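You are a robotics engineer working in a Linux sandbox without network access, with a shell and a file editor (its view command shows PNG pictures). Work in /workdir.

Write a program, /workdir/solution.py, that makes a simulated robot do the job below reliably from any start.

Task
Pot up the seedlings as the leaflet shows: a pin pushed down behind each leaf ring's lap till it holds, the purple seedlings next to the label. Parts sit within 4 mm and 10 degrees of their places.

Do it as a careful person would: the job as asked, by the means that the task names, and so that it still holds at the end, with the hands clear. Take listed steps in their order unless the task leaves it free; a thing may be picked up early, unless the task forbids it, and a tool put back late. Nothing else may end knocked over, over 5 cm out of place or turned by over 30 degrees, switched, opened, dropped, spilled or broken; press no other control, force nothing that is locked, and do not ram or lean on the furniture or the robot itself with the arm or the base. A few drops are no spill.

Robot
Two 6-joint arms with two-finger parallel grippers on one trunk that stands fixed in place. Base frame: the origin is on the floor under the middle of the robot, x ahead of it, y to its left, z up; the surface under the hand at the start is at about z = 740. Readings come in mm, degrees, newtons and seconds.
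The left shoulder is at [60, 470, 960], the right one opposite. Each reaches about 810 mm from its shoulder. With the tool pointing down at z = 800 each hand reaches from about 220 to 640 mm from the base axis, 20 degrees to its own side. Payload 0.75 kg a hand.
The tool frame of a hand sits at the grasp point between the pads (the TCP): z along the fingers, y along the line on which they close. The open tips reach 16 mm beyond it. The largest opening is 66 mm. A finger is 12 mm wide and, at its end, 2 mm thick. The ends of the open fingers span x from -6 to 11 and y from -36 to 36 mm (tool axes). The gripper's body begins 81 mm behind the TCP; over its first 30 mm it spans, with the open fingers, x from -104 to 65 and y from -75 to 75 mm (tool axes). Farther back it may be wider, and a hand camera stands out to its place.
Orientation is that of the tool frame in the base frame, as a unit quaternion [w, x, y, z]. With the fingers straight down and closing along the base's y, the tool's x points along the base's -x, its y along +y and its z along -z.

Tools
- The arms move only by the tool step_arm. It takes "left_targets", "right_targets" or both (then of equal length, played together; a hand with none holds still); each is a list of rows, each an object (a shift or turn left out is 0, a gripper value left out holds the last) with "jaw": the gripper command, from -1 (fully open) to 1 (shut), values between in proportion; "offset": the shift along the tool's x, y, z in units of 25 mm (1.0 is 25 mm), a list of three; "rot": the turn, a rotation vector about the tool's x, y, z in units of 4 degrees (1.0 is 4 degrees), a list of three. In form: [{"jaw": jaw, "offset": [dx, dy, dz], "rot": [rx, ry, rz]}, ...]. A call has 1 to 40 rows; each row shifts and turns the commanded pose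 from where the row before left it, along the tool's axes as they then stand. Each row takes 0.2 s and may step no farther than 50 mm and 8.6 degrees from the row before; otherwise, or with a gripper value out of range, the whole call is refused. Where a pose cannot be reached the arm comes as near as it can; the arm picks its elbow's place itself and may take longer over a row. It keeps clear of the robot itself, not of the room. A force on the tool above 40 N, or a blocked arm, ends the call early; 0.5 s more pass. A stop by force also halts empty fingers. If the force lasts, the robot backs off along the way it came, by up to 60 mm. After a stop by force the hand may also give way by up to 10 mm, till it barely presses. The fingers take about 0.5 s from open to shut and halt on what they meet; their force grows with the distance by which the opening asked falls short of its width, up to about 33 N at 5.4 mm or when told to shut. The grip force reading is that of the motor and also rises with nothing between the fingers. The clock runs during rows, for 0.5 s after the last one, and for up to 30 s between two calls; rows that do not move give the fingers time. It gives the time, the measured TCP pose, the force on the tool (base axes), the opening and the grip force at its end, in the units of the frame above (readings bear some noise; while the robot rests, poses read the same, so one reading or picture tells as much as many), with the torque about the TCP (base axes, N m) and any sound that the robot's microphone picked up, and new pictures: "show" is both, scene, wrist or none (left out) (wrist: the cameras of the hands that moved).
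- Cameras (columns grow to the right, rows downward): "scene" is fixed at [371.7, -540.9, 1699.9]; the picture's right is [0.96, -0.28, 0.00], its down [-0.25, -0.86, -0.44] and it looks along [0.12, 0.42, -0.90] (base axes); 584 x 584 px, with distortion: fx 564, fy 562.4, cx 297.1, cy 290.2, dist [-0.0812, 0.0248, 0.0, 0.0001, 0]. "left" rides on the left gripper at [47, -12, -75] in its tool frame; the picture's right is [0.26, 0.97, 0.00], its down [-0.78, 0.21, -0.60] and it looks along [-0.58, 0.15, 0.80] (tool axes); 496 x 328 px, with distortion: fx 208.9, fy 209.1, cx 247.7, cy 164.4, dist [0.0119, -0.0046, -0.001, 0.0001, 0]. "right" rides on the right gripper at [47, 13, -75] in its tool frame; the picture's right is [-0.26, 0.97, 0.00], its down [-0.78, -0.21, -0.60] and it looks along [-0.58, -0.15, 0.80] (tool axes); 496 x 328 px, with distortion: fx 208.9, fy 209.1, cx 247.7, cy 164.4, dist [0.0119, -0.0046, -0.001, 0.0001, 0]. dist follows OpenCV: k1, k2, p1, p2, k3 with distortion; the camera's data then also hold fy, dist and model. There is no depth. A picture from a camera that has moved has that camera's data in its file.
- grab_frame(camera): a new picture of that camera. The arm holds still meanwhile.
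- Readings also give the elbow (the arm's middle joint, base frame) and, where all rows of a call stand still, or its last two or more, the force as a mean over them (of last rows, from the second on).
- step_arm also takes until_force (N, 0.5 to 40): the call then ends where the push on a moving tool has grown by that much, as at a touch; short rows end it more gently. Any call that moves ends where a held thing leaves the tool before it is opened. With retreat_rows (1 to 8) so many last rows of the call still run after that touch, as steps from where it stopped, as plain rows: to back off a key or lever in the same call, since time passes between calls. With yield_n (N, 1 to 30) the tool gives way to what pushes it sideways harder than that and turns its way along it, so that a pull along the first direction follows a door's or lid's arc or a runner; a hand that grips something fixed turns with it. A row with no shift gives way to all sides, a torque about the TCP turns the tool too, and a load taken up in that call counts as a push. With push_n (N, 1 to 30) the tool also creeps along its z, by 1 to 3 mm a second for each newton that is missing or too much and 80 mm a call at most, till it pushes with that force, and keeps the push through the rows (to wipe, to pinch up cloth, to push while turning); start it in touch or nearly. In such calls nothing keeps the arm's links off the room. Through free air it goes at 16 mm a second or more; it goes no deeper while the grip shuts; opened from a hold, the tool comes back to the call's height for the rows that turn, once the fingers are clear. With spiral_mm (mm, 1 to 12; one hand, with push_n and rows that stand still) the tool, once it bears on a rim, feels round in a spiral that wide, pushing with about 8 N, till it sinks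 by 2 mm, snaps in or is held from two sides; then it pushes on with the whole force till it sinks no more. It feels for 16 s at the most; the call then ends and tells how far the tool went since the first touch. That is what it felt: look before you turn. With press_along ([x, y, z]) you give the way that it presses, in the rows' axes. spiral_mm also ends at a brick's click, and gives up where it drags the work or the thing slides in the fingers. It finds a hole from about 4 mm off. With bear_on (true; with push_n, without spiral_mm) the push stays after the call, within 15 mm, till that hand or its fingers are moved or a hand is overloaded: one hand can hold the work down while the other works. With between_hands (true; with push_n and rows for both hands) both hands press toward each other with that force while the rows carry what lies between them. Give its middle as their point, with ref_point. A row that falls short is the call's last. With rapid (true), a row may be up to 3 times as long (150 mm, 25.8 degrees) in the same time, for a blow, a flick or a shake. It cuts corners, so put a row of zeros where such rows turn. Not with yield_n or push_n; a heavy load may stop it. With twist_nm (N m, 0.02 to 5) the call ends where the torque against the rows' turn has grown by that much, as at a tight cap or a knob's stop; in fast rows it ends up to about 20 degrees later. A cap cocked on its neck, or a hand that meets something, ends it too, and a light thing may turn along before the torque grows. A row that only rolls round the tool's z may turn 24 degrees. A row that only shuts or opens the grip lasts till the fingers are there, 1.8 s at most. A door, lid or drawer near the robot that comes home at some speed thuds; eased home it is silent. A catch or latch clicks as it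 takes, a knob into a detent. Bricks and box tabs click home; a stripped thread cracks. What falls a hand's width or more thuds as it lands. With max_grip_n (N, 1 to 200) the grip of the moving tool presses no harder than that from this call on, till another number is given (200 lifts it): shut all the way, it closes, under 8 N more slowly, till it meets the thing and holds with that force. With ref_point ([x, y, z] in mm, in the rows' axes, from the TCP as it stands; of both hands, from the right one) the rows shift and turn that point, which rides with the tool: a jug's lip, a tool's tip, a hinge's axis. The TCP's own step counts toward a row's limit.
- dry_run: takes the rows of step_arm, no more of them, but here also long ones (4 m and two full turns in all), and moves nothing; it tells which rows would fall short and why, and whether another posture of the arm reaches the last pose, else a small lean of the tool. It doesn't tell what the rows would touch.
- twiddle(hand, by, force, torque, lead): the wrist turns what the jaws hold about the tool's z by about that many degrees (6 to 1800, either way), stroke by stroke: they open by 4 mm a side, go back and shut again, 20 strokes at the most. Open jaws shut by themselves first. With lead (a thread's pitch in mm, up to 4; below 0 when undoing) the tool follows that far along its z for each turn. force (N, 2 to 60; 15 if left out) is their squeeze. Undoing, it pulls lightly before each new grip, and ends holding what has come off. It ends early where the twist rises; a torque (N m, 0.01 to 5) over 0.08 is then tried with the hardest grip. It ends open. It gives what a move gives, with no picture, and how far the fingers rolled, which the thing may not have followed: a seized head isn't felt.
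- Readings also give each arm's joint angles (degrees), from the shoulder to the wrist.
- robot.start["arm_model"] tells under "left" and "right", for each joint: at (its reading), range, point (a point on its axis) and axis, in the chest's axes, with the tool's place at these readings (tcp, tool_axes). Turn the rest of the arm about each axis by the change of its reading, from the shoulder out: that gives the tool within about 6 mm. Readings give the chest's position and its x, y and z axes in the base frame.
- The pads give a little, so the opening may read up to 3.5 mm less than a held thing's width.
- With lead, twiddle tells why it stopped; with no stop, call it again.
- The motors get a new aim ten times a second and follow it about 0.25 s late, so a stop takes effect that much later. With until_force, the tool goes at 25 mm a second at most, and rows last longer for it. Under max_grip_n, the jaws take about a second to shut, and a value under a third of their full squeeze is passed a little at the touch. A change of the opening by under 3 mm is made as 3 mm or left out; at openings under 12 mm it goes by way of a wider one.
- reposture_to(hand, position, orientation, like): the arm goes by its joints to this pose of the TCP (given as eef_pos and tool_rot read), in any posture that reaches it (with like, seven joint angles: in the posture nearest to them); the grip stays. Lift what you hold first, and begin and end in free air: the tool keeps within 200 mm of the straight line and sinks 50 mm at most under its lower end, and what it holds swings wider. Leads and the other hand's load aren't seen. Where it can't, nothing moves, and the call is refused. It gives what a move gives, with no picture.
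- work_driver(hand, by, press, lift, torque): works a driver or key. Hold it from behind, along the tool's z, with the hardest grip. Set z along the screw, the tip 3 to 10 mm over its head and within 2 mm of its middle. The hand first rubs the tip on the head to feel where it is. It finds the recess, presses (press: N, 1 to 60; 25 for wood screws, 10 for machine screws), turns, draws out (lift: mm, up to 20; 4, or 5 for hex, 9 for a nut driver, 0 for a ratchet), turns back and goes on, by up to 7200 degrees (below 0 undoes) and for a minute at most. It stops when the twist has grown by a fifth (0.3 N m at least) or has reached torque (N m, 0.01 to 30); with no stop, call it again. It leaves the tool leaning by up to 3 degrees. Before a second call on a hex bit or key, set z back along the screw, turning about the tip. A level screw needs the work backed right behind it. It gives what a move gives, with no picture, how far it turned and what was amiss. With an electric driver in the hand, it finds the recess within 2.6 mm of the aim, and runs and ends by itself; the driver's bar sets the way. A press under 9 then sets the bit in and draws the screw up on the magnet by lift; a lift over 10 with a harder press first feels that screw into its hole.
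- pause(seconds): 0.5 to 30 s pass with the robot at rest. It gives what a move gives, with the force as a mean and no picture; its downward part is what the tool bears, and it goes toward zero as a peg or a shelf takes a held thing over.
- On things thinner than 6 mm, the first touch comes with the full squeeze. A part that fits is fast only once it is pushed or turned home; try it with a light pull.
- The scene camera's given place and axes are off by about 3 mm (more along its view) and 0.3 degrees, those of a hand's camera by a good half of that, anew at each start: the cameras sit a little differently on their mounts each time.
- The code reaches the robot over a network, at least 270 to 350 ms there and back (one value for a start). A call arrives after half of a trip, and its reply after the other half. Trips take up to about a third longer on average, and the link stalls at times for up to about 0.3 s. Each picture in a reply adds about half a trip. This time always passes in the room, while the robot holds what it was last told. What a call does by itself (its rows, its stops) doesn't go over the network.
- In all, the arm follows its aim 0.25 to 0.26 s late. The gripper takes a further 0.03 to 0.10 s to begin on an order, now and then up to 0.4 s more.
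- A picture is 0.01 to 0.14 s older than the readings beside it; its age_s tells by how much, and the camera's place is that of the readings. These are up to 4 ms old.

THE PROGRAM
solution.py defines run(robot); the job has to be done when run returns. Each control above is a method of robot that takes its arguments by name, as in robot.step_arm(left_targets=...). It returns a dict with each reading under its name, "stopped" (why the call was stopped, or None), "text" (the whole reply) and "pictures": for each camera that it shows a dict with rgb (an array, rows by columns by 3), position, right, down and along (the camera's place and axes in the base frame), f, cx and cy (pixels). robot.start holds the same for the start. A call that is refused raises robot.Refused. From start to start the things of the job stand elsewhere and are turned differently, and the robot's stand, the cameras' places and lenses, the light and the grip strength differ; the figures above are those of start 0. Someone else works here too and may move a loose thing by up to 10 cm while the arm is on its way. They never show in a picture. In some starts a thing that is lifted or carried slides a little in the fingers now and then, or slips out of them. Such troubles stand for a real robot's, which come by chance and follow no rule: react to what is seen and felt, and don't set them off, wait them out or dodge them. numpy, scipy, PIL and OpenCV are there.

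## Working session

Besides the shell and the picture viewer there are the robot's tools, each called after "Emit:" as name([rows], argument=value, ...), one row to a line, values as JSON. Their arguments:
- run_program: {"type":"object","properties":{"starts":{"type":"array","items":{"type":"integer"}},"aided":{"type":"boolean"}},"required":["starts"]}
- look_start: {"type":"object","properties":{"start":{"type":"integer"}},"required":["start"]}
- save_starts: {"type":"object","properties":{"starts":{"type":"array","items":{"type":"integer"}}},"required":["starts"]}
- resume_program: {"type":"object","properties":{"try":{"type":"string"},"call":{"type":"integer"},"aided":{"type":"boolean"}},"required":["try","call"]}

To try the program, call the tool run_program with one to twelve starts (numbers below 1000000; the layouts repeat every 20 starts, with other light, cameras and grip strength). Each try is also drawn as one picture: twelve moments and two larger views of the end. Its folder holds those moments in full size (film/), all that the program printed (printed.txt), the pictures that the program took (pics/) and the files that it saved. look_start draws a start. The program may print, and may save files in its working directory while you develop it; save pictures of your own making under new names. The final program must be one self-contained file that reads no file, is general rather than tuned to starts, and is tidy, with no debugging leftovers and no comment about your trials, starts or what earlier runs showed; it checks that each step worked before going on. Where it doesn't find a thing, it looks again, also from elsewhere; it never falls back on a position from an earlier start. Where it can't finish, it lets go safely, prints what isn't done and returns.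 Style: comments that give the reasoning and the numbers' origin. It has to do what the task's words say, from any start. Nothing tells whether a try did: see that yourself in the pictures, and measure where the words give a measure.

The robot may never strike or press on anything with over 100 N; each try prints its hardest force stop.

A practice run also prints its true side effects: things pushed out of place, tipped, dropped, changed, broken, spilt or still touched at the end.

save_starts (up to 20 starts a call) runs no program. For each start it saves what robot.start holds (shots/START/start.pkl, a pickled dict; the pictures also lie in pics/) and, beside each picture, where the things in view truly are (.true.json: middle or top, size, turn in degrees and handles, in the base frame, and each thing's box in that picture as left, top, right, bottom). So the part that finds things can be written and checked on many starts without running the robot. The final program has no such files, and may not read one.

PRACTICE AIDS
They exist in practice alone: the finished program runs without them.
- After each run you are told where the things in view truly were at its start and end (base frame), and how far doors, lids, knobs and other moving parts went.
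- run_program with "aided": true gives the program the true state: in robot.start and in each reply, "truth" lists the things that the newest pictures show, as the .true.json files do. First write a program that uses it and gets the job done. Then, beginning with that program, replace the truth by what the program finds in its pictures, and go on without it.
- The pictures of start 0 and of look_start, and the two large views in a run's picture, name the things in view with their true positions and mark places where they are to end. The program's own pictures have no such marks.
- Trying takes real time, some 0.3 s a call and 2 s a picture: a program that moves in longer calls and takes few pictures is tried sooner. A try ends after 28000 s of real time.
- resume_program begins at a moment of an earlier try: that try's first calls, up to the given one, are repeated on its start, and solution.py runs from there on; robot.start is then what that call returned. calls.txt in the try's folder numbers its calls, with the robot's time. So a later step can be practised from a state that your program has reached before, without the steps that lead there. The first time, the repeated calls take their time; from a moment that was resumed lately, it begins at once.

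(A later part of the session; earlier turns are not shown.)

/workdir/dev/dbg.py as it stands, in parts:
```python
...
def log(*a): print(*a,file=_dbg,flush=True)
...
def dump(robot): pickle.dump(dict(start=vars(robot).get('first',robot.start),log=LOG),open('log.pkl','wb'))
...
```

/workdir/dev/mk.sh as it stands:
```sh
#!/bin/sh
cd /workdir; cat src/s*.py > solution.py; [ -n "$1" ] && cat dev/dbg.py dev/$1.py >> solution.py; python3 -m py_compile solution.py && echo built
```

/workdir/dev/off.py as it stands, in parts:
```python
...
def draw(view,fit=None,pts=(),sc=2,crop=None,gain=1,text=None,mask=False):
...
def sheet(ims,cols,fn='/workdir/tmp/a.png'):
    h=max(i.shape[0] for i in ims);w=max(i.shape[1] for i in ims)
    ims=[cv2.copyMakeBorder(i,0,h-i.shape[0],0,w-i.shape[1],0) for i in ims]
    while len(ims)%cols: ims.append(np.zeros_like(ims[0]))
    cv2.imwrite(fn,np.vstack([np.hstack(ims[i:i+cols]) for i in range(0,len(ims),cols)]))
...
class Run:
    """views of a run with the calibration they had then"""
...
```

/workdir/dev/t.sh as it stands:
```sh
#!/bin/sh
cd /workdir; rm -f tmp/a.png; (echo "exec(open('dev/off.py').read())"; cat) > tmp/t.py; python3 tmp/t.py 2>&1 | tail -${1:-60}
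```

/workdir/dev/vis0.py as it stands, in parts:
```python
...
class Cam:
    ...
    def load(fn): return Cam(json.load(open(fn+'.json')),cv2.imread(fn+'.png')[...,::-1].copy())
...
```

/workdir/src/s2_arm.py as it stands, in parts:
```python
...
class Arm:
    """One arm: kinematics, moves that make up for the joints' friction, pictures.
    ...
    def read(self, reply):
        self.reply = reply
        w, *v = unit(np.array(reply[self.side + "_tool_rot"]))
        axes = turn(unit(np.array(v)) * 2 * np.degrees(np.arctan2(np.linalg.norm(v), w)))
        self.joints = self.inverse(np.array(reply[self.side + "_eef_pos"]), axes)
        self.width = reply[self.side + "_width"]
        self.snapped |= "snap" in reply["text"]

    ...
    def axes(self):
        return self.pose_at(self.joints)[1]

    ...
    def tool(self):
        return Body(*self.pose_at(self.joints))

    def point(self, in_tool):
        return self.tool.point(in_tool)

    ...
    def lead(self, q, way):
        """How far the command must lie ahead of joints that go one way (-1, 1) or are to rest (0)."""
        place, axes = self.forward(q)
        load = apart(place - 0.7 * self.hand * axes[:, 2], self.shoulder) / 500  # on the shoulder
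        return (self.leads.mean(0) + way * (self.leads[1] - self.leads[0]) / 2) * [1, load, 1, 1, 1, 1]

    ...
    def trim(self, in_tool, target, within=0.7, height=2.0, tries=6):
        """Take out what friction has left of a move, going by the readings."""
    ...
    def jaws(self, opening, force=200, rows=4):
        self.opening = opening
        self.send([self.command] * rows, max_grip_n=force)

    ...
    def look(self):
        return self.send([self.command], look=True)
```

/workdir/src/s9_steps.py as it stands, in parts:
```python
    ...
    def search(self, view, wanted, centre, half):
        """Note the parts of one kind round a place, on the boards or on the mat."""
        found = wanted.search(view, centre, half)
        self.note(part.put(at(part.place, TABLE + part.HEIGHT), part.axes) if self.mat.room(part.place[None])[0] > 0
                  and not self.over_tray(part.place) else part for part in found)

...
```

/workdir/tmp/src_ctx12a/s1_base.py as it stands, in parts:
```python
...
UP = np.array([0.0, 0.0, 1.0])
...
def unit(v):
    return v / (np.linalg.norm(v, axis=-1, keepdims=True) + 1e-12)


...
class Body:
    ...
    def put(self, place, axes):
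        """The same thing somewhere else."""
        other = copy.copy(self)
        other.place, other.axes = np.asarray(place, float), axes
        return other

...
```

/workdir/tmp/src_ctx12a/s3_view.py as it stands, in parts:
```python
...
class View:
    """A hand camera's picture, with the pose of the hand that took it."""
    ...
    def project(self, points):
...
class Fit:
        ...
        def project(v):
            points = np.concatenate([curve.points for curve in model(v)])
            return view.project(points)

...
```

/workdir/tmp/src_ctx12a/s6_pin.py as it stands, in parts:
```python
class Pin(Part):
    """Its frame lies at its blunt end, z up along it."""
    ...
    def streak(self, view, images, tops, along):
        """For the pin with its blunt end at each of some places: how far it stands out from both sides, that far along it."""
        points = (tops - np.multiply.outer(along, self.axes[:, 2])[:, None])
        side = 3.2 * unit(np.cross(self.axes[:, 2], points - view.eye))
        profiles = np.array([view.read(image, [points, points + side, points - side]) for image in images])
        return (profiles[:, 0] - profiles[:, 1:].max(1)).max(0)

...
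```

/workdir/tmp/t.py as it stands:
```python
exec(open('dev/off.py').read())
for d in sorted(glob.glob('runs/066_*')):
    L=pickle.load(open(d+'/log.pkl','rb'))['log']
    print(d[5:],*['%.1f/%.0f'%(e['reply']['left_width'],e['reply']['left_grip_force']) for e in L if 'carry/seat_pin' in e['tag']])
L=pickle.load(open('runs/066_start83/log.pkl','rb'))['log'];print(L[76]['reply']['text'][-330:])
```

```bash
cd /workdir; sed -n 50,80p dev/off.py; grep -E "^take \('pin" runs/070_start90/dbg.txt | tail -n +5 | sed 's/array//g' | cut -c1-150; grep -A4 -E "view (88|108|113) " runs/070_start90/dbg.txt | grep trim; dev/t.sh <<'E'
R=Run('070_start90')
ims=[]
for n in (88,92,108,113):
    v=R[n];T=[t for t in R.log[n]['reply']['truth'] if 'pin' in t['name'] and t['centre'][1]>150]
    print(n,[(t['centre'],t['tilt']) for t in T],v.tool.place,[(t['centre'],t['yaw']) for t in R.log[n]['reply']['truth'] if 'board' in t['name'] or 'tray' in t['name']])
    ims.append(draw(v,pts=[np.array(t['centre'])+[0,0,20] for t in T],sc=2,crop=(100,40,400,300),text=n))
sheet(ims,2)
E
```

```text
    def __init__(s,name):
        d=pickle.load(open(glob.glob(f'/workdir/runs/{name}*/log.pkl')[0],'rb'));s.log=d['log'];s.start=d['start'];s.robot=FakeRobot(d['start'])
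    def __getitem__(s,n):
        l=s.log[n];arm=Arm(s.robot,l['side']);arm.error=l['error'];arm.mount=l['mount'];v=view_of(arm,l['reply']);v.log=l;v.n=n;return v
    def tagged(s,tag): return [s[n] for n,l in enumerate(s.log) if tag in l['tag']]
def tr(v,key): return [t for t in v.log['reply'].get('truth',[]) if key in t['name']]
def bundle(views,model,shared,spread,poses,reaches=(5,3,2,2)):
    """shared shape values + 6 free values per view; model(view_index, pose, shared)"""
    x=np.array(shared,float);P=np.array(poses,float);ns=len(x);spread=np.array(spread,float);x0=x.copy();k=P.shape[1]
    for reach in reaches:
        rows=[];b=[]
        for i,v in enumerate(views):
            pr=lambda y:v.project(np.concatenate([c.points for c in model(i,y[ns:],y[:ns])]));y=np.r_[x,P[i]]
            f,nn,seen,m=(np.concatenate(p) for p in zip(*(c.search(v,reach) for c in model(i,P[i],x))))
            h=pr(y);J=np.array([((pr(y+d)-h)*nn).sum(1)/.02 for d in np.eye(len(y))*.02]).T[m]
            A=np.zeros((len(J),ns+k*len(views)));A[:,:ns]=J[:,:ns];A[:,ns+k*i:ns+k*i+k]=J[:,ns:];rows.append(A);b.append(((f-h)*nn).sum(1)[m])
        A=np.vstack(rows);b=np.concatenate(b);ch=np.zeros(A.shape[1]);sc=max(.35,reach/4);pri=np.r_[spread,np.full(P.size,30.)]
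        for _ in range(8):
            w=1/(1+((b-A@ch)/sc)**2)/(2*sc)**2;N=A.T@(A*w[:,None])+np.diag(pri**-2.);ch=np.linalg.solve(N,A.T@(w*b)+np.r_[(x0-x)/spread**2,np.zeros(P.size)])
        x=x+ch[:ns];P=P+ch[ns:].reshape(P.shape)
    return x,P,np.sqrt(np.diag(np.linalg.inv(N)))[:ns],np.median(np.abs(b-A@ch))
def multi(views,model,guess,spread,reaches=(6,4,2.5,2,2)):
    x=np.array(guess,float);spread=np.array(spread,float)
    for reach in reaches:
        A=[];b=[]
        for v in views:
            pr=lambda y:v.project(np.concatenate([c.points for c in model(v,y)]))
            f,nn,seen,m=(np.concatenate(p) for p in zip(*(c.search(v,reach) for c in model(v,x))))
            h=pr(x);A.append(np.array([((pr(x+d)-h)*nn).sum(1)/.02 for d in np.eye(len(x))*.02]).T[m]);b.append(((f-h)*nn).sum(1)[m])
        A=np.vstack(A);b=np.concatenate(b);ch=np.zeros(len(x));sc=max(.4,reach/4)
        for _ in range(8):
take ('pin', 'at', (([442. , 223.9, 787.9]), 142.4, 0.0), 'true', ([444.0, 218.0, 768.0], 174.0, 3), 'lean 0', 'w', 1.5)
take ('pin', 'at', (([485.8, 220.6, 787.9]), 144.7, 0.0), 'true', ([491.0, 209.0, 768.0], 167.0, 0), 'lean 0', 'w', 2.5)
take ('pin', 'at', (([494.6, 206.6, 787.9]), 143.6, 0.0), 'true', ([496.0, 199.0, 768.0], 165.0, 0), 'lean 0', 'w', 2.7)
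take ('pin', 'at', (([502.1, 196.6, 787.9]), 143.3, 0.0), 'true', ([505.0, 189.0, 769.0], 163.0, 0), 'lean 1', 'w', 2.5)
take ('pin', 'at', (([506.6, 184.1, 787.9]), 142.4, 0.0), 'true', ([510.0, 176.0, 771.0], 160.0, 1), 'lean 0', 'w', 2.7)
 trim [ 0.03  0.7  -0.33] -> [ 0.03  0.7  -0.33] 0.0s
 trim [-0.2   0.89  0.2 ] -> [-0.2   0.89  0.2 ] 0.0s
 trim [-1.03  0.35  0.07] -> [-1.03  0.35  0.07] 0.0s
88 [([487.0, 213.0, 768.0], 2)] [487.2  217.88 829.82] [([338.0, 25.0, 757.0], -179.0), ([395.0, 309.0, 786.0], -96.0)]
92 [([496.0, 198.0, 769.0], 0)] [485.37 219.63 829.87] [([338.0, 25.0, 757.0], -179.0), ([406.0, 296.0, 786.0], -99.0)]
108 [([496.0, 198.0, 769.0], 0)] [495.29 202.87 828.12] [([338.0, 25.0, 757.0], -179.0), ([406.0, 296.0, 786.0], -99.0)]
113 [([503.0, 189.0, 770.0], 0)] [504.61 193.79 829.  ] [([338.0, 25.0, 757.0], -179.0), ([416.0, 290.0, 786.0], -101.0)]
```

View /workdir/tmp/a.png

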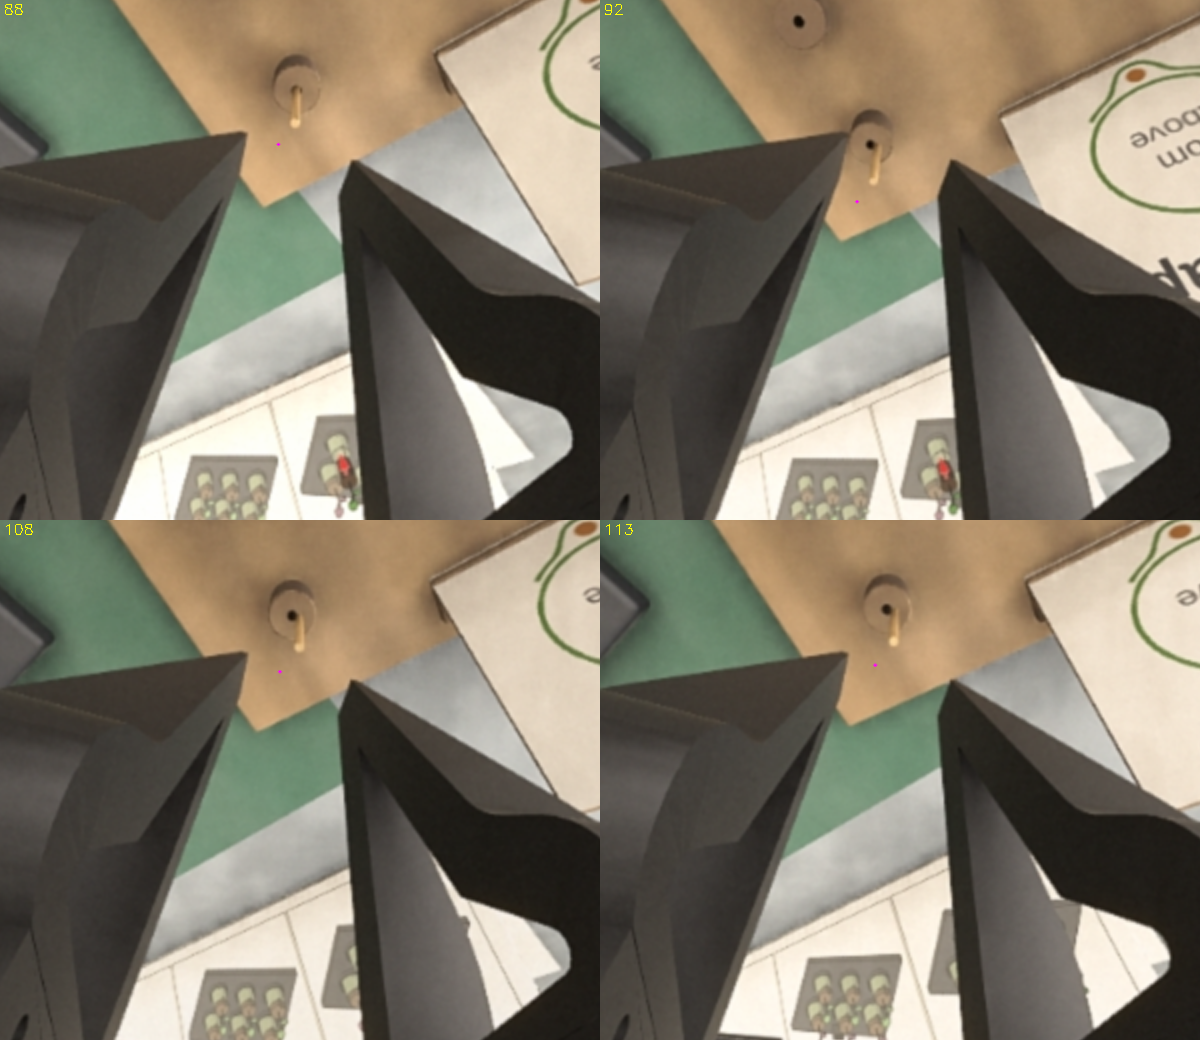

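```bash
cd /workdir; grep -n "HOLDER" src/*.py | cut -c1-200; grep -n "def search_board" -B22 -A28 src/s4*.py; grep -n "^BOARD\|^TABLE\|^SEAT\|^PLATE\|^COLLAR" src/*.py
```

```text
src/s4_tray.py:14:HOLDERS = np.array([[x, -85.0, 0.0] for x in range(-110, 111, 44)])  # of the pins, in their board's frame
src/s9_steps.py:46:        for _ in HOLDERS:
src/s9_steps.py:49:            holder = placed(HOLDERS[self.holder % len(HOLDERS)], self.board_pose)
67-
68-    `yaw` is the turn that it had before; without it, the arm is taken as not calibrated yet.
69-    """
70-    green, fits, rough = np.clip(view.greenness - view.grey(view.greenness), -30, 30), [], yaw is None
71-    for lift in (0, -25, 25) if rough else (0,):  # a camera that is tilted sees it too large or small
72-        for pose in rectangles(view, -np.abs(green), np.maximum(green, 0), TRAY_HALF, (470, 40), PLATE + lift):
73-            yaws = (pose[2], pose[2] - 180) if rough else (yaw + wrap(pose[2] - yaw, 180),)
74-            fits += [fit_tray(view, np.r_[pose[:2], one], rough, lift) for one in yaws]
75-    return max(filter(None, fits), key=lambda fit: fit.hit.sum(), default=None)
76-
77-
78-def fit_slot(view, tray):
79-    """The tray's pose, shifted so that the slot lies on the dark slit in its funnel; None if that isn't seen."""
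80-    def slit(shift):
81-        outline = corners(np.r_[placed(SLOT, tray)[:2] + shift, tray[2]], np.array([7.3, 1.4])) + (SLOT[2] - 2) * UP
82-        return [Curve(line(a, b, count), view.light, "rise", 8) for a, b, count in zip(outline, np.roll(outline, -1, 0), (10, 3) * 2)]
83-
84-    guess = max(itertools.product(np.arange(-5, 5.1, 0.5), repeat=2), key=lambda shift: strength(view, slit(shift), 6))
85-    fit = Fit(view, slit, guess, [1, 1], (1.5, 1.5))
86-    return tray + np.r_[fit.values, 0] if fit.share > 0.6 and fit.hit.sum() > 12 else None
87-
88-
89:def search_board(view, centre):
90-    """The pins' board, from its edge along the pins and the two corners there, or None."""
91-    def outline(values):
92-        _, near, along, far = plate_edges(view, corners(values, BOARD_HALF), BOARD)
93-        return [Curve(edge, view.warmth, "fall", 6) for edge in (along, near, far[:14])]  # a card stands on the rest
94-
95-    fits = [Fit(view, outline, [x, y, wrap(yaw, 90)], [25, 25, 5], (24, 14, 8, 4, 3))
96-            for x, y, yaw in rectangles(view, view.wood(), -view.wood(), BOARD_HALF, centre, BOARD)]
97-    fits = [fit for fit in fits if all(share > 0.6 and seen > 12 for share, seen in map(fit.share_of, (0, 1)))]
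98-    return max(fits, key=lambda fit: fit.hit.sum(), default=None)
99-
100-
101-def calibrate(arm, sightings):
102-    """Fit the joints' offsets to (view, fit) pairs of the resting tray. Returns its pose and each view's misfit."""
103-    measured = []  # the hand's pose in the tray's frame
104-    for view, fit in sightings:
105-        x, y, yaw, lift, tilt_x, tilt_y = fit.values
106-        axes = turn([tilt_x, tilt_y, 0]) @ about_z(yaw)
107-        measured.append((view.joints, axes.T @ (fit.tool.place - [x, y, PLATE + lift]), axes.T @ fit.tool.axes))
108-    first = sightings[-1][1].values[:3]
109-
110-    def misses(v):
111-        error, pose = v[:9], v[9:]
112-        parts = []
113-        for joints, place, axes in measured:
114-            true_place, true_axes = arm.pose_at(joints, error)
115-            parts += [(placed(place, pose) + PLATE * UP - true_place) / 0.6,
116-                      turn_of(about_z(pose[2]) @ axes @ true_axes.T) / 0.15]
117-        # As the robot's description says, the readings are some degrees off but only some
src/s4_tray.py:5:TABLE = 740.0
src/s4_tray.py:6:BOARD = TABLE + 8  # top of both boards
src/s4_tray.py:7:PLATE = TABLE + 12  # top of the tray's plate, whose edge is 8 mm thick
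src/s4_tray.py:8:COLLAR = PLATE + 10
src/s4_tray.py:9:SEAT = PLATE + 2  # what stands in a collar rests at this height
src/s4_tray.py:13:BOARD_HALF = np.array([150.0, 125.0])
```

```bash
cd /workdir; cat src/s3*.py
```

```text
# ---------------------------------------------------------------------------
# Pictures, and fitting known outlines to them
# ---------------------------------------------------------------------------
# Outline of the finger on the tool's +y side when fully open, in the tool frame: a point
# on its back, the two corners of its end and a point on its inner edge.
FINGER = np.array([[12.1, 44.25, -5.0], [8.9, 33.1, 14.5], [-0.65, 32.5, 13.1], [-10.6, 35.3, -15.0]])
# Its root, generously, for masking it out of pictures.
FINGER_ROOT = np.array([[22.0, 80.0, -40.0], [-22.0, 34.0, -55.0], [22.0, 33.0, -45.0], [-22.0, 90.0, -55.0]])


def camera_axes(picture):
    u, _, vt = np.linalg.svd(np.c_[picture["right"], picture["down"], picture["along"]])
    return u @ vt


def sample(image, pixels):
    return ndimage.map_coordinates(image, [pixels[..., 1], pixels[..., 0]], order=1, mode="nearest")


class View:
    """A hand camera's picture, with the pose of the hand that took it."""

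    def __init__(self, arm):
        picture = arm.reply["pictures"][arm.side]
        self.arm, self.joints, self.width = arm, arm.joints, arm.width
        self.rgb = cv2.GaussianBlur(np.asarray(picture["rgb"], np.float32), (0, 0), 0.6)
        self.focal = np.array([picture["f"], picture["fy"]])
        self.centre = np.array([picture["cx"], picture["cy"]])
        self.distortion = np.array(picture["dist"], float)
        self.correct()
        # Measures in per cent of the brightness, so that exposure does not matter. Colour is
        # divided by the neighbourhood's brightness: a pixel's own would shift the edges.
        red, green, blue = np.moveaxis(self.rgb, 2, 0)
        grey = self.rgb.mean(2)
        self.around = around = (cv2.GaussianBlur(grey, (0, 0), 6) + 25) / 100
        self.light = grey / around
        self.greenness = cv2.GaussianBlur(green - red, (0, 0), 0.7) / around
        self.warmth = cv2.GaussianBlur(red - blue, (0, 0), 0.5) / around
        self.whole = np.zeros(self.light.shape, np.float32)
        self.whole[3:-3, 3:-3] = 1
        self.free = self.whole.copy()
        for sign in (-1, 1):
            finger = (np.r_[FINGER, FINGER_ROOT] - [0, (OPEN - self.width) / 2, 0]) * [1, sign, 1]
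            self.hide(self.tool.point(finger), 4)
        self.fingers = self.free == 0

    def correct(self):
        """Place the camera by what is now known of the arm."""
        self.tool = Body(*self.arm.pose_at(self.joints))
        self.eye, self.axes = self.tool.point(self.arm.mount), self.tool.axes @ self.arm.mount_axes

    def project(self, points):
        local = (np.asarray(points, float) - self.eye) @ self.axes
        flat = np.clip(local[..., :2] / np.maximum(local[..., 2:], 1.0), -20, 20)
        x, y = flat[..., 0], flat[..., 1]
        r = np.minimum(x * x + y * y, 3.0)  # the lens model holds inside the picture only
        k1, k2, p1, p2, k3 = self.distortion
        gain = 1 + r * (k1 + r * (k2 + r * k3))
        return np.stack([x * gain + 2 * p1 * x * y + p2 * (r + 2 * x * x),
                         y * gain + p1 * (r + 2 * y * y) + 2 * p2 * x * y], -1) * self.focal + self.centre

    def read(self, image, points):
        return sample(image, self.project(points))

    def ray(self, pixels):
        pixels = np.asarray(pixels, float)
        matrix = np.array([[self.focal[0], 0, self.centre[0]], [0, self.focal[1], self.centre[1]], [0, 0, 1]])
        flat = cv2.undistortPoints(pixels.reshape(-1, 1, 2), matrix, self.distortion)[:, 0]
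        return unit(np.c_[flat, np.ones(len(flat))] @ self.axes.T).reshape(pixels.shape[:-1] + (3,))

    def on_level(self, pixels, z):
        ray = self.ray(pixels)
        return self.eye + ray * (z - self.eye[2]) / np.minimum(ray[..., 2:], -1e-3)

    def silhouette(self, points, margin=0):
        """Mask of the convex body that the points span."""
        mask = np.zeros(self.light.shape, np.uint8)
        hull = cv2.convexHull(np.round(self.project(points)).astype(np.int32))
        cv2.fillConvexPoly(mask, hull, 1)
        if margin:
            cv2.polylines(mask, [hull], True, 1, 2 * margin)
        return mask > 0

    def hide(self, points, margin=2):
        """Leave a body that is in the way out of all that is measured from now on."""
        self.free[self.silhouette(points, margin)] = 0

    def grey(self, image):
        """What a colour measure reads on grey in this light: the fingers are grey."""
        return float(np.median(image[self.fingers]))

    def leaf(self):
        """1 where the picture has the warm green of leaves: wood has no more green than the mean of its red and
        blue, and the mat's green is bluish."""
        red, green, blue = np.moveaxis(self.balanced(), 2, 0)
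        return ((green > 1.2 * (red + blue) / 2) & (red > blue)).astype(np.float32)

    def wood(self):
        return ((self.warmth > self.grey(self.warmth) + 10) & (self.greenness < self.grey(self.greenness) - 3)).astype(np.float32)

    def tint(self, colour):
        """High where the picture has the colour of green leaves, purple leaves or the yellow label."""
        red, green, blue = np.moveaxis(self.balanced(), 2, 0)
        return {"green": np.minimum(green - red, red - blue), "purple": np.minimum(red, blue) - green,
                "yellow": np.minimum(red, green) - blue}[colour] / self.around

    def balanced(self):
        """The picture without the camera's colour cast."""
        cast = np.array([np.median(self.rgb[..., c][self.fingers] / self.rgb[self.fingers].mean(1).clip(1))
                         for c in range(3)])
        return self.rgb / cast

    def sees(self, points):
        return self.read(self.free, points) > 0.99

    def plan(self, image, centre, z, half, cell):
        """An image as seen from straight above on the level z; rows run along x."""
        steps = np.arange(-half, half + cell / 2, cell)
        x, y = np.meshgrid(centre[0] + steps, centre[1] + steps, indexing="ij")
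        grid = np.stack([x, y, np.full_like(x, z)], -1)
        pixels = self.project(grid).astype(np.float32)
        seen = cv2.remap(self.free, pixels, None, cv2.INTER_NEAREST, borderValue=0) > 0
        return cv2.remap(image, pixels, None, cv2.INTER_LINEAR), seen, grid


class Curve:
    """Points along an edge or line of a model, and what it looks like in a picture.

    kind "line": brighter than both sides; "rise" / "fall": the image rises / falls
    toward the right of the way that the points run in the picture. `least` is the contrast
    that counts, and `free` marks where nothing hides it, if not the view's own mask.
    """

    def __init__(self, points, image, kind, least, free=None):
        self.points, self.image, self.kind, self.least, self.free = points, image, kind, least, free

    def seen(self, view):
        return view.read(view.free if self.free is None else self.free, self.points) > 0.99

    def response(self, pixels, normals):
        def across(offset):
            return sample(self.image, pixels + offset * normals)
        if self.kind == "line":
            return across(0) - (across(-1.6) + across(1.6)) / 2
        step = across(0.9) - across(-0.9)
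        return step if self.kind == "rise" else -step

    def normals(self, view):
        pixels = view.project(self.points)
        return pixels, unit(np.gradient(pixels, axis=0))[:, ::-1] * [-1, 1]

    def search(self, view, reach):
        """For each point: the best match across the curve, the normal, seen?, matched?"""
        pixels, normals = self.normals(view)
        offsets = np.arange(-reach, reach + 0.01, 0.25)
        profile = self.response(pixels[:, None] + normals[:, None] * offsets[:, None], normals[:, None])
        best = profile.argmax(1)
        inner = np.clip(best, 1, len(offsets) - 2)
        a, b, c = (profile[np.arange(len(best)), inner + d] for d in (-1, 0, 1))
        found = pixels + normals * (offsets[inner] + 0.125 * np.clip((a - c) / (a - 2 * b + c - 1e-6), -2, 2))[:, None]
        seen = self.seen(view)
        matched = seen & (b > self.least) & (best == inner)
        return found, normals, seen, matched


class Fit:
    """Parameters of a model that make its curves lie on the picture's edges.

    `model(values)` gives the curves. Each round looks for them a little less far around
    the present guess and solves by robust least squares; `spread` says how far each
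    value may be expected to lie from its first guess. `share` is the part of the
    visible points that ended on an edge, `scatter` each value's standard error.
    """

    def __init__(self, view, model, guess, spread, reaches, start=None):
        guess, spread = np.array(guess, float), np.array(spread, float)
        values = guess if start is None else start
        self.tool = view.tool

        def project(v):
            points = np.concatenate([curve.points for curve in model(v)])
            return view.project(points)

        for reach in reaches:
            curves = model(values)
            found, normals, seen, matched = (np.concatenate(part) for part in zip(
                *(curve.search(view, reach) for curve in curves)))
            here = project(values)
            slopes = np.array([((project(values + d) - here) * normals).sum(1) / 0.02
                               for d in np.eye(len(values)) * 0.02]).T
            miss, change = ((found - here) * normals).sum(1), np.zeros(len(values))
            # Neighbouring points err alike, so each counts as if good to 0.7 px only.
            scale = max(0.35, reach / 4)
            for _ in range(6):
                weights = matched / (1 + ((miss - slopes @ change) / scale) ** 2) / (2 * scale) ** 2
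                normal = slopes.T @ (slopes * weights[:, None]) + np.diag(spread ** -2.0)
                change = np.linalg.solve(normal, slopes.T @ (weights * miss) + (guess - values) / spread ** 2)
            values = values + change
        self.values, self.curves = values, model(values)
        self.scatter = np.sqrt(np.diag(np.linalg.inv(normal)))
        self.miss = miss - slopes @ change
        self.hit, self.seen = matched & (np.abs(self.miss) < 0.8), seen
        self.share = self.hit.sum() / max(seen.sum(), 1)

    def share_of(self, first, last=None):
        """Hit and seen points of some of the curves."""
        ends = np.cumsum([0] + [len(curve.points) for curve in self.curves])
        part = slice(ends[first], ends[first + 1 if last is None else last])
        return self.hit[part].sum() / max(self.seen[part].sum(), 1), int(self.seen[part].sum())


def shifted(curves, pivot, lift, tilt_x, tilt_y):
    """Curves of a model that is raised and tilted about a point."""
    axes = turn([tilt_x, tilt_y, 0])
    for curve in curves:
        curve.points = (curve.points - pivot) @ axes.T + pivot + lift * UP
    return curves


def peaks(score, count, gap):
    """Indices of the highest places of a map, at least `gap` cells apart."""
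    score = np.nan_to_num(score, nan=-1e9)
    top = (score == ndimage.maximum_filter(score, gap)) & (score > -1e9)
    return sorted(zip(*np.nonzero(top)), key=lambda index: -score[index])[:count]


def local_mean(image, seen, kernel, least):
    """Mean of the seen cells under a kernel; NaN where under `least` of them are seen."""
    kernel, seen = kernel.astype(np.float32) / kernel.sum(), seen.astype(np.float32)
    total, part = (cv2.filter2D(a, -1, kernel, borderType=cv2.BORDER_CONSTANT) for a in (image * seen, seen))
    return np.where(part > least, total / np.maximum(part, 1e-6), np.nan)


def strength(view, curves, most=2):
    """How well curves lie on their edges as they stand, for choosing among first guesses."""
    return sum(np.clip(c.response(*c.normals(view)) / c.least, 0, most) @ c.seen(view) for c in curves)


def calibrate_mount(arm, views):
    """Find where the camera really sits from the outline of the open fingers.

    It is off by a few millimetres, more than a pin allows. The fingers may be darker or
    brighter than the ground, but only they keep their colour from view to view.
    """
    view = views[0]
    change = np.hypot(np.std([v.warmth for v in views], 0), np.std([v.greenness for v in views], 0))

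    def model(offset):
        return [Curve(view.tool.point(line(a, b, count) * [1, sign, 1] - offset), change,
                      "rise" if sign > 0 else "fall", 2.5, view.whole)
                for sign in (-1, 1) for a, b, count in zip(FINGER, FINGER[1:], (24, 8, 24))]

    guesses = itertools.product(np.arange(-5, 5.1), np.arange(-5, 5.1), np.arange(-7.5, 7.6, 2.5))
    guess = max(guesses, key=lambda offset: strength(view, model(np.array(offset))))
    fit = Fit(view, model, guess, [3, 3, 3], (3, 2.5, 2))
    if fit.share < 0.7:
        raise Trouble(f"the {arm.side} camera does not show the fingers clearly")
    arm.mount = arm.mount + fit.values
    for view in views:
        view.correct()
```

```bash
cd /workdir; dev/t.sh 30 <<'E'
import re,itertools
def leanfit(pin,view,L=24):
    images=[cv2.GaussianBlur(view.rgb@np.float32(mix),(0,0),0.5)/view.around for mix in ([0.2,0.2,0.2],[0.65,0.35,-0.8])]
    y=view.tool.axes[:,1];best=None
    for d in np.arange(-3,3.1,.2):
        up=unit(L*UP-d*y);p=pin.put(pin.place,np.c_[pin.axes[:,:2],up])
        offs=np.arange(-1.5,1.6,.1);s=p.streak(view,images,pin.place+np.outer(offs,y),np.linspace(1,L-2,12)).mean(0)
        if best is None or s.max()>best[0]: best=(s.max(),offs[s.argmax()],offs[s.argmax()]+d)
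    return best
ims=[]
for r in [f'070_start{i}' for i in range(85,94)]:
    R=Run(r);L=open(f'runs/{r}/dbg.txt').read().split('\n');out=[]
    for i,l in enumerate(L):
        if l.startswith("take ('pin'"):
            p=np.array([float(x) for x in re.search(r'\[([^\]]*)\]',l).group(1).split(',')])
            j=max(k for k in range(i) if 'take/take_pin' in L[k]);n=int(L[j].split()[1]);v=R[n]
            res=np.array([float(x) for x in re.search(r'-> \[([^\]]*)\]',L[j+1]).group(1).split()])
            s,top,bore=leanfit(Pin(p,np.eye(3)),v);y=v.tool.axes[:,1]
            out.append('%+.1f/%+.1f/%+.1f=%+.1f'%(top,bore,res@y,bore+res@y))
            if len(out)<7 and r[-2:] in('90','91','85'):
                u=v.project(p-12*UP);ims.append(draw(v,pts=[p+top*y,p+bore*y-24*UP],sc=5,crop=(u[0]-20,u[1]-22,u[0]+20,u[1]+22),text=n))
    print(r[-2:],' '.join(out))
sheet(ims,6)
E
```

```text
85 +0.0/+0.2/-0.6=-0.4 -0.1/+0.1/-0.9=-0.8 +0.0/+0.2/+0.4=+0.6 -0.2/+1.0/-0.5=+0.5 -0.4/+0.4/+0.3=+0.7 -0.7/+0.9/+0.1=+1.0
86 +0.0/+0.2/-1.0=-0.8 -0.1/+0.5/-0.8=-0.3 +0.0/-0.2/-0.0=-0.2 -0.2/+0.4/+0.0=+0.4 +0.0/+0.0/-0.4=-0.4 -0.2/+0.6/-0.3=+0.3
87 -0.2/+0.4/-0.3=+0.1 -0.2/+1.0/+0.5=+1.5 -0.6/+1.0/-0.3=+0.7 -0.4/+1.2/+1.0=+2.2 +0.0/+0.4/-0.1=+0.3 -0.3/+0.5/+0.2=+0.7
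88 -0.2/+0.0/+0.1=+0.1 +0.0/+0.6/-0.1=+0.5 -0.2/+0.4/-0.4=-0.0 -0.2/+0.8/-0.0=+0.8 +0.2/+0.0/+0.3=+0.3 -0.5/+0.7/-0.0=+0.7
89 +0.1/+0.1/-0.6=-0.5 +0.2/+0.0/-0.4=-0.4 -0.3/-0.1/-0.1=-0.2 +0.1/+0.5/+0.1=+0.6 +0.2/+0.0/-0.1=-0.1 -0.3/+0.3/+0.4=+0.7
90 -0.1/-0.1/+0.6=+0.5 -0.3/-0.1/-0.5=-0.6 +0.1/-0.1/+0.1=+0.0 +0.0/+0.2/+0.2=+0.4 -0.3/-0.3/-0.5=-0.8 -0.2/+0.0/+0.5=+0.5 +0.0/+0.2/+0.4=+0.6 +0.1/+0.1/-0.6=-0.5 -1.0/+1.0/-0.7=+0.3
91 -0.5/+0.1/+0.0=+0.1 -0.1/+0.1/-0.4=-0.3 -0.1/-0.1/-0.6=-0.7 -0.8/+0.2/-0.7=-0.5 -0.1/-0.1/+0.1=-0.0 -0.2/+0.2/+0.1=+0.3
92 +0.0/+0.4/+0.7=+1.1 -0.3/+0.1/-0.2=-0.1 +0.0/+0.0/+0.8=+0.8 -0.2/+0.2/+0.2=+0.4 +0.0/+0.2/-0.5=-0.3 -0.1/+0.3/+0.1=+0.4
93 -0.1/+0.1/+0.0=+0.1 -0.7/+0.1/+0.0=+0.1 -0.1/+0.7/+0.2=+0.9 -0.7/+0.9/-0.0=+0.9 +0.1/+0.3/-0.8=-0.5 -0.3/+0.1/-0.0=+0.1
```

View /workdir/tmp/a.png

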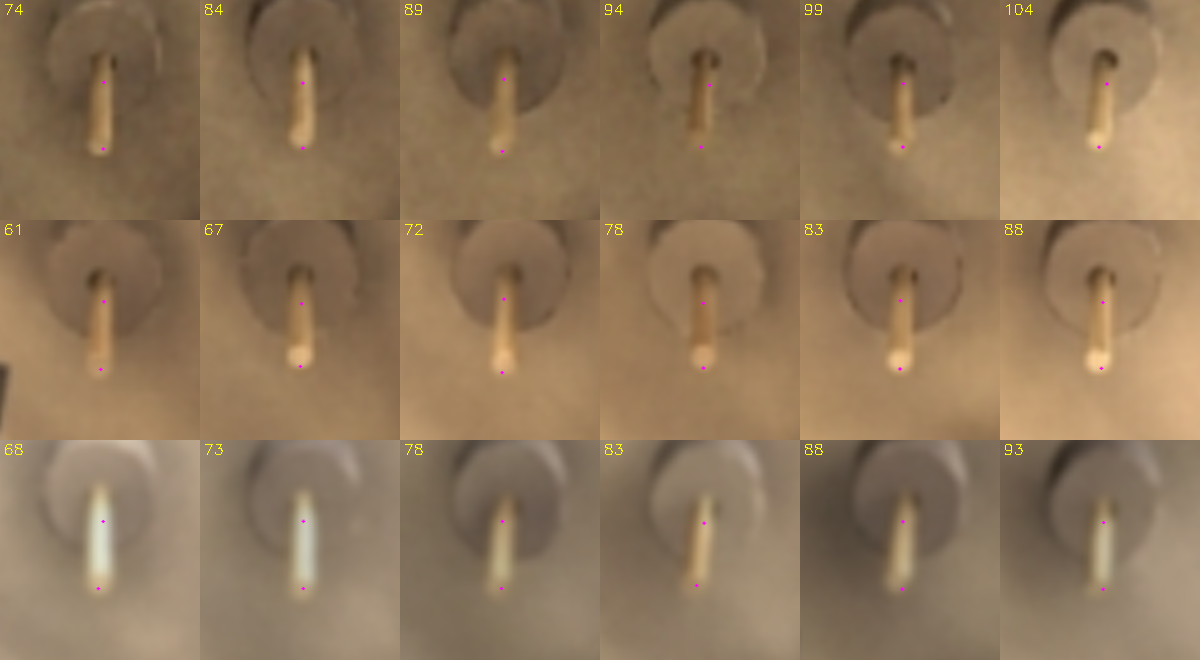

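```bash
cd /workdir; python3 - <<'E'
import glob,re
for f in sorted(glob.glob('runs/066*/dbg.txt')+glob.glob('runs/07*/dbg.txt')):
    L=open(f).read().split('\n');out=[]
    for i,l in enumerate(L):
        if l.startswith("take ('pin'"):
            nxt=next((m for m in L[i+1:] if m.startswith('carry')),'')
            m=re.findall(r"\[([^\]]*)\]",nxt);z=re.search(r'\[([^\]]*)\]',l).group(1).split(',')[2]
            out.append('%.1f(%.0f)'%(float(m[0].split(',')[0]),float(m[1].split(',')[1])) if m else 'LOST')
    if out: print(f.split('/')[1],z,' '.join(out))
E
grep -n " 75[0-9]\.[0-9] s\| 76[0-9]\.[0-9] s" runs/070_start90/calls.txt; grep -n "t=75[0-9]\|t=76[0-9]" runs/070_start90/moves.txt | cut -c1-220; sed -n 66,80p dev/dbg.py
```

```text
066_start74  789.4 4.3(5) 4.4(4) 4.9(3) 4.1(4) 4.5(4) 3.5(5)
066_start75  789.8 3.7(5) 5.0(5) 4.0(9) 3.8(3) 4.1(7) 3.7(4)
066_start76  787.9 3.3(4) 3.8(4) 5.0(3) 3.1(3) 5.6(4) 4.0(3)
066_start77  789.8 4.6(4) 4.2(4) 3.4(2) 3.7(3) 3.9(4) 4.1(2)
066_start78  789.3 4.4(2) 6.0(0) 3.6(-1) 3.9(2) 5.0(0) 3.3(1)
066_start79  788.7 5.7(5) 4.6(2) 4.1(4) 4.6(1) 2.8(1) 4.2(2)
066_start80  789.  4.2(4) 3.6(7) 3.4(5) 4.1(5) 5.3(4) 4.4(4)
066_start81  789.3 4.3(4) 4.0(3) 4.3(3) 3.9(1) 4.9(4) 4.2(4)
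066_start82  789.5 4.3(5) 5.1(6) 3.9(5) 5.6(-2) 4.1(-1) 4.1(-1)
066_start83  789.  3.7(3) 3.7(4) 4.5(4) 4.4(2)
070_start85  790.2 4.9(3) 4.1(4) 4.0(5) 5.7(3) 3.2(3) 3.7(5)
070_start86  788.7 4.8(3) 3.7(5) 3.7(3) 5.2(6) 6.5(3) 2.6(5)
070_start87  789.1 3.8(5) 3.7(4) 5.2(3) 3.9(5) 5.6(3) 4.2(2)
070_start88  789.2 2.8(4) 3.7(5) 4.5(3) 3.5(4) 4.2(6) 3.7(5)
070_start89  788.1 4.2(7) 3.7(6) 3.9(6) 3.8(7) 3.8(5) 4.5(6)
070_start90  787.9 4.2(4) 4.9(6) 5.8(5) 2.7(4) 4.3(5) LOST LOST LOST LOST
070_start91  790.6 3.7(5) 3.8(4) 4.7(2) 5.0(4) 2.5(5) 4.9(2)
070_start92  788.6 3.8(5) 4.5(5) 3.1(4) 4.2(5) 3.1(4) 4.3(5)
070_start93  789.7 5.1(5) 5.1(4) 4.5(2) 4.1(3) 4.1(3) 2.8(4)
320:320 751.7 s step_arm
321:321 753.7 s step_arm
322:322 755.5 s step_arm
323:323 758.9 s step_arm
324:324 760.3 s step_arm
325:325 761.7 s step_arm
326:326 762.9 s step_arm
327:327 764.3 s step_arm
328:328 767.0 s step_arm
329:329 769.0 s step_arm
187:t=752 l want [ 23.92   8.87 -11.36  -4.05   4.84  62.15] short [ 0.07 -0.31  0.55  0.11  0.07  0.01] mid [-0.07 -1.51 -0.22  0.04 -0.01 -0.24]
188:t=754 l want [-0.01  2.22  0.08  0.11 -2.   -0.07] short [ 0.06 -0.17  0.09 -0.29 -0.21  0.11] mid [-0.07 -1.58 -0.18 -0.06 -0.08 -0.24]
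189:t=756 l want [ 0.06  1.29  0.56 -0.29 -2.13  0.11] short [ 0.05 -0.05  0.16  0.04 -0.15  0.22] mid [-0.05 -1.59 -0.13 -0.05 -0.12 -0.15]
190:t=767 l want [ 0.04 -2.96 -1.97  0.    4.93  0.04] short [ 0.04  0.48  0.14  0.14 -0.36  0.3 ] mid [-0.05 -1.59 -0.13 -0.05 -0.12 -0.15]
191:t=769 l want [ 0.   -2.31 -1.93  0.01  4.24 -0.01] short [ 0.01  0.54  0.08 -0.04 -0.37  0.25] mid [-0.05 -1.14 -0.07 -0.05 -0.43  0.07]
_mv=open('moves.txt','w')
def _follow(self,path,*a,**k):
    q0=self.joints.copy();r=_fo(self,path,*a,**k)
    print('t=%.0f'%self.reply['time'],self.side[0],'want',path[-1]-q0,'short',path[-1]-self.joints,'mid',self.leads.mean(0),file=_mv,flush=True);return r
Arm.follow=_follow
def logtrims():
    _tr=Arm.trim
    def _trim(self,in_tool,target,*a,**k):
        m0=target-self.point(in_tool);t0=self.reply['time'];_tr(self,in_tool,target,*a,**k);log(' trim',m0,'->',target-self.point(in_tool),'%.1fs'%(self.reply['time']-t0))
    Arm.trim=_trim
```

```bash
cd /workdir; cat > dev/e27.py <<'E'
def run(robot):
    r=robot.start
    a=Arm(type('R',(),{'start':pickle.load(open('/workdir/runs/070_start90/log.pkl','rb'))['start']}),'left');a.robot=robot;a.read(r)
    def step(ws,**k):
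        t=a.reply['time'];a.read(robot.step_arm(left_targets=[{'jaw':1-2*w/66} for w in ws],show='wrist',**k));View(a)
        log('%.1f/%.0f/%.1fs'%(a.width,a.reply['left_grip_force'],a.reply['time']-t),a.place,a.force,where())
    def where(): return [(t['centre'],t['yaw'],t['tilt']) for t in a.reply['truth'] if ('pin' in t['name'] and t['centre'][1]>150) or ('board' in t['name'] and t['centre'][1]>0)]
    step([24])
    for i in range(4):
        step([0]*7,max_grip_n=4);step([0]*3,max_grip_n=15);step([24]*3,max_grip_n=200)
    dump(robot)
E
dev/mk.sh e27
```

```text
built
```

Emit:
resume_program(try="070_start90", call=322, aided=true)

```text
start 90: the program ran to its end; ended at 784 s after 13 calls; force stops 0; side effects: none; picture: runs/071_start90/film.png
truly, at the start (base frame, mm): black potting tray middle [408.0, 19.0, 757.0], turned -91.0 degrees; rolled leaf ring middle [282.0, 391.0, 765.0], turned -81.0 degrees; green plug seedling middle [281.0, -239.0, 789.0], turned -83.0 degrees; rolled leaf ring middle [274.0, 316.0, 765.0], turned -136.0 degrees; green plug seedling middle [405.0, -305.0, 789.0], turned -83.0 degrees; rolled leaf ring middle [365.0, 380.0, 765.0], turned -36.0 degrees; green plug seedling middle [287.0, -411.0, 789.0], turned -171.0 degrees; rolled leaf ring middle [356.0, 305.0, 765.0], turned -91.0 degrees; purple plug seedling middle [395.0, -225.0, 789.0], turned -83.0 degrees; rolled leaf ring middle [447.0, 374.0, 765.0], turned -116.0 degrees; purple plug seedling middle [291.0, -319.0, 789.0], turned -83.0 degrees; rolled leaf ring middle [439.0, 294.0, 765.0], turned -61.0 degrees; purple plug seedling middle [415.0, -384.0, 789.0], turned -83.0 degrees; yellow row label middle [493.0, -273.0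, 789.0], turned -83.0 degrees; palm rib pin middle [268.0, 237.0, 768.0], turned 174.0 degrees; palm rib pin middle [311.0, 232.0, 768.0], turned 174.0 degrees
truly, at the end (base frame, mm): black potting tray middle [338.0, 25.0, 757.0], turned -179.0 degrees; rolled leaf ring middle [407.0, 74.0, 771.0], turned -178.0 degrees; green plug seedling middle [281.0, -239.0, 789.0], turned -83.0 degrees; rolled leaf ring middle [337.0, 72.0, 771.0], turned 180.0 degrees; green plug seedling middle [405.0, -305.0, 789.0], turned -83.0 degrees; rolled leaf ring middle [338.0, 2.0, 771.0], turned -179.0 degrees; green plug seedling middle [287.0, -411.0, 789.0], turned -171.0 degrees; rolled leaf ring middle [268.0, 2.0, 771.0], turned -180.0 degrees; purple plug seedling middle [395.0, -225.0, 789.0], turned -83.0 degrees; rolled leaf ring middle [267.0, 71.0, 771.0], turned -179.0 degrees; purple plug seedling middle [291.0, -319.0, 789.0], turned -83.0 degrees; rolled leaf ring middle [407.0, 4.0, 771.0], turned -179.0 degrees; purple plug seedling middle [415.0, -384.0, 789.0], turned -83.0 degrees; yellow row label middle [493.0, -273.0, 789.0], turned -83.0 degrees; palm rib pin middle [488.0, 213.0, 768.0], turned 175.0 degrees; parts board middle [395.0, 309.0, 786.0], turned -96.0 degrees
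```

```bash
cd /workdir; grep -v view runs/071_start90/dbg.txt | cut -c1-170; dev/t.sh <<'E'
d=pickle.load(open('runs/071_start90/log.pkl','rb'));ims=[]
for n in (0,1,2,3,4,5):
    im=d['log'][n]['reply']['pictures']['left']['rgb'][90:190,220:320,::-1];ims.append(cv2.resize(np.ascontiguousarray(im),None,fx=4,fy=4,interpolation=cv2.INTER_CUBIC))
sheet(ims,3)
E
```

```text
24.3/0/1.1s [491.4 212.3 798.7] [ 2.2 -1.  -2. ] [([487.0, 213.0, 768.0], 174.0, 2), ([395.0, 309.0, 786.0], -96.0, 0)]
2.1/6/3.6s [491.4 212.3 798.7] [ 2.6 -0.6  0.4] [([488.0, 213.0, 768.0], 174.0, 3), ([395.0, 309.0, 786.0], -96.0, 0)]
1.5/13/1.6s [491.4 212.3 798.7] [ 1.4 -1.4 -0.5] [([488.0, 213.0, 768.0], 174.0, 3), ([395.0, 309.0, 786.0], -96.0, 0)]
23.6/0/1.8s [491.4 212.3 798.7] [ 2.3 -1.8 -1.8] [([488.0, 213.0, 768.0], 174.0, 3), ([395.0, 309.0, 786.0], -96.0, 0)]
2.1/5/3.6s [491.3 212.3 798.7] [ 2.  -1.2 -0.1] [([488.0, 213.0, 768.0], 174.0, 3), ([395.0, 309.0, 786.0], -96.0, 0)]
1.5/14/1.5s [491.3 212.3 798.7] [ 3.6 -0.4  0.6] [([488.0, 213.0, 768.0], 174.0, 3), ([395.0, 309.0, 786.0], -96.0, 0)]
23.6/0/1.8s [491.3 212.3 798.7] [ 2.1 -0.3 -1.5] [([488.0, 213.0, 768.0], 174.0, 3), ([395.0, 309.0, 786.0], -96.0, 0)]
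2.1/5/3.4s [491.3 212.3 798.7] [ 1.9 -1.6 -0.6] [([488.0, 213.0, 768.0], 174.0, 3), ([395.0, 309.0, 786.0], -96.0, 0)]
1.5/13/1.5s [491.3 212.3 798.7] [ 2.7 -1.   0.2] [([488.0, 213.0, 768.0], 174.0, 3), ([395.0, 309.0, 786.0], -96.0, 0)]
24.5/0/1.8s [491.3 212.3 798.7] [ 2.6 -1.  -1.5] [([488.0, 213.0, 768.0], 174.0, 3), ([395.0, 309.0, 786.0], -96.0, 0)]
1.9/5/3.5s [491.3 212.3 798.7] [ 2.7 -1.7  0.4] [([488.0, 213.0, 768.0], 175.0, 3), ([395.0, 309.0, 786.0], -96.0, 0)]
1.5/13/1.6s [491.3 212.3 798.7] [ 2.  -1.3  0.1] [([488.0, 213.0, 768.0], 175.0, 3), ([395.0, 309.0, 786.0], -96.0, 0)]
24.5/0/1.8s [491.3 212.3 798.7] [ 2.7 -2.1 -1.1] [([488.0, 213.0, 768.0], 175.0, 4), ([395.0, 309.0, 786.0], -96.0, 0)]
```

View /workdir/tmp/a.png

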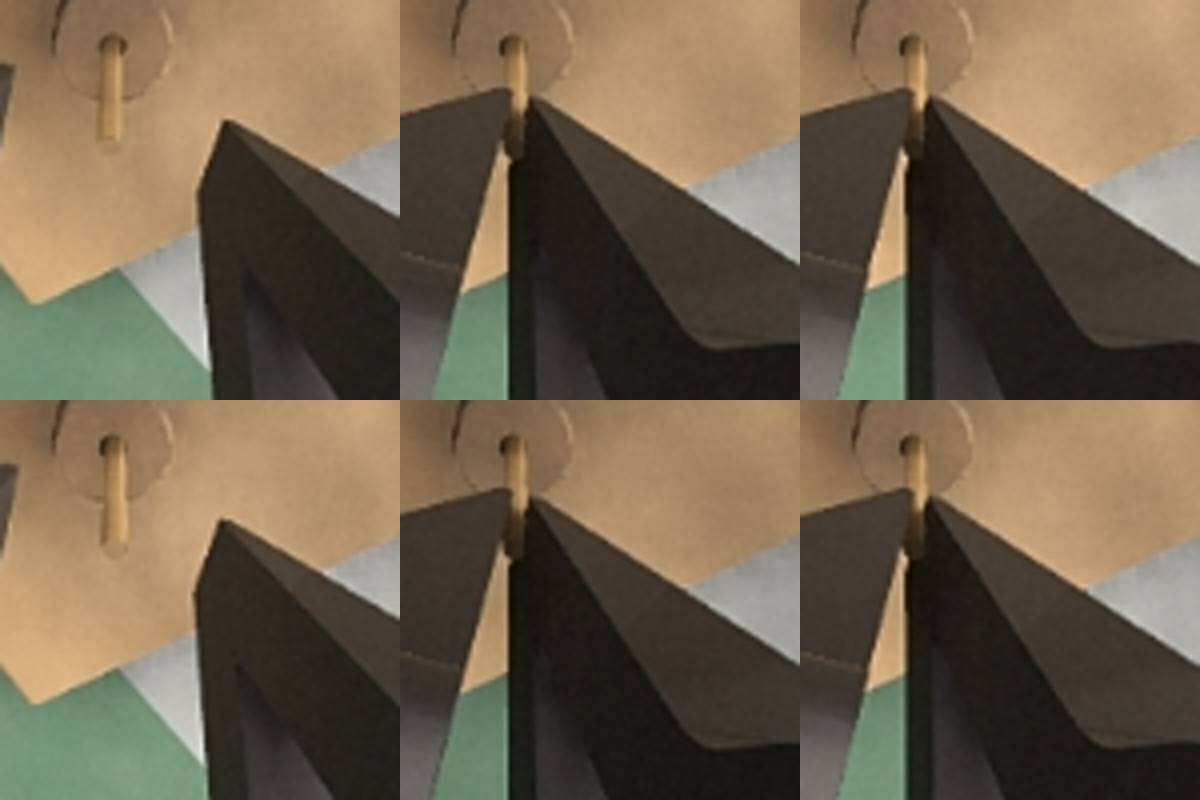

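```bash
cd /workdir; cat > dev/e27.py <<'E'
def run(robot):
    r=robot.start;D=pickle.load(open('/workdir/runs/070_start90/log.pkl','rb'))
    a=Arm(type('R',(),{'start':D['start']}),'left');a.robot=robot;a.read(r);a.error=D['log'][88]['error'];a.mount=D['log'][88]['mount']
    a.leads=a.leads-a.leads.mean(0)+[-0.05,-1.59,-0.13,-0.05,-0.12,-0.15];a.command=a.joints+a.lead(a.joints,0);a.opening=24;a.astray=False
    def where(): return [(t['centre'],t['yaw'],t['tilt']) for t in a.reply['truth'] if ('pin' in t['name'] and t['centre'][1]>150) or ('board' in t['name'] and t['centre'][1]>0)]
    p0=a.point(Pin.IN_HAND);y=a.axes[:,1]*[1,1,0]
    for off in [0,0,0,.5,.5,.5,1,1,1,1.5,1.5,1.5,2,2,2,-1,-1,-2,-2,-3,-3]:
        a.trim(Pin.IN_HAND,p0+off*y,0.3,np.inf,3)
        a.jaws(0,4,7);w=a.width;a.jaws(0,15,3);w2=a.width;a.jaws(24,rows=3);a.look()
        log(off,'%.1f'%((a.point(Pin.IN_HAND)-p0)@y),w,w2,where())
    dump(robot)
E
dev/mk.sh e27
```

```text
built
```

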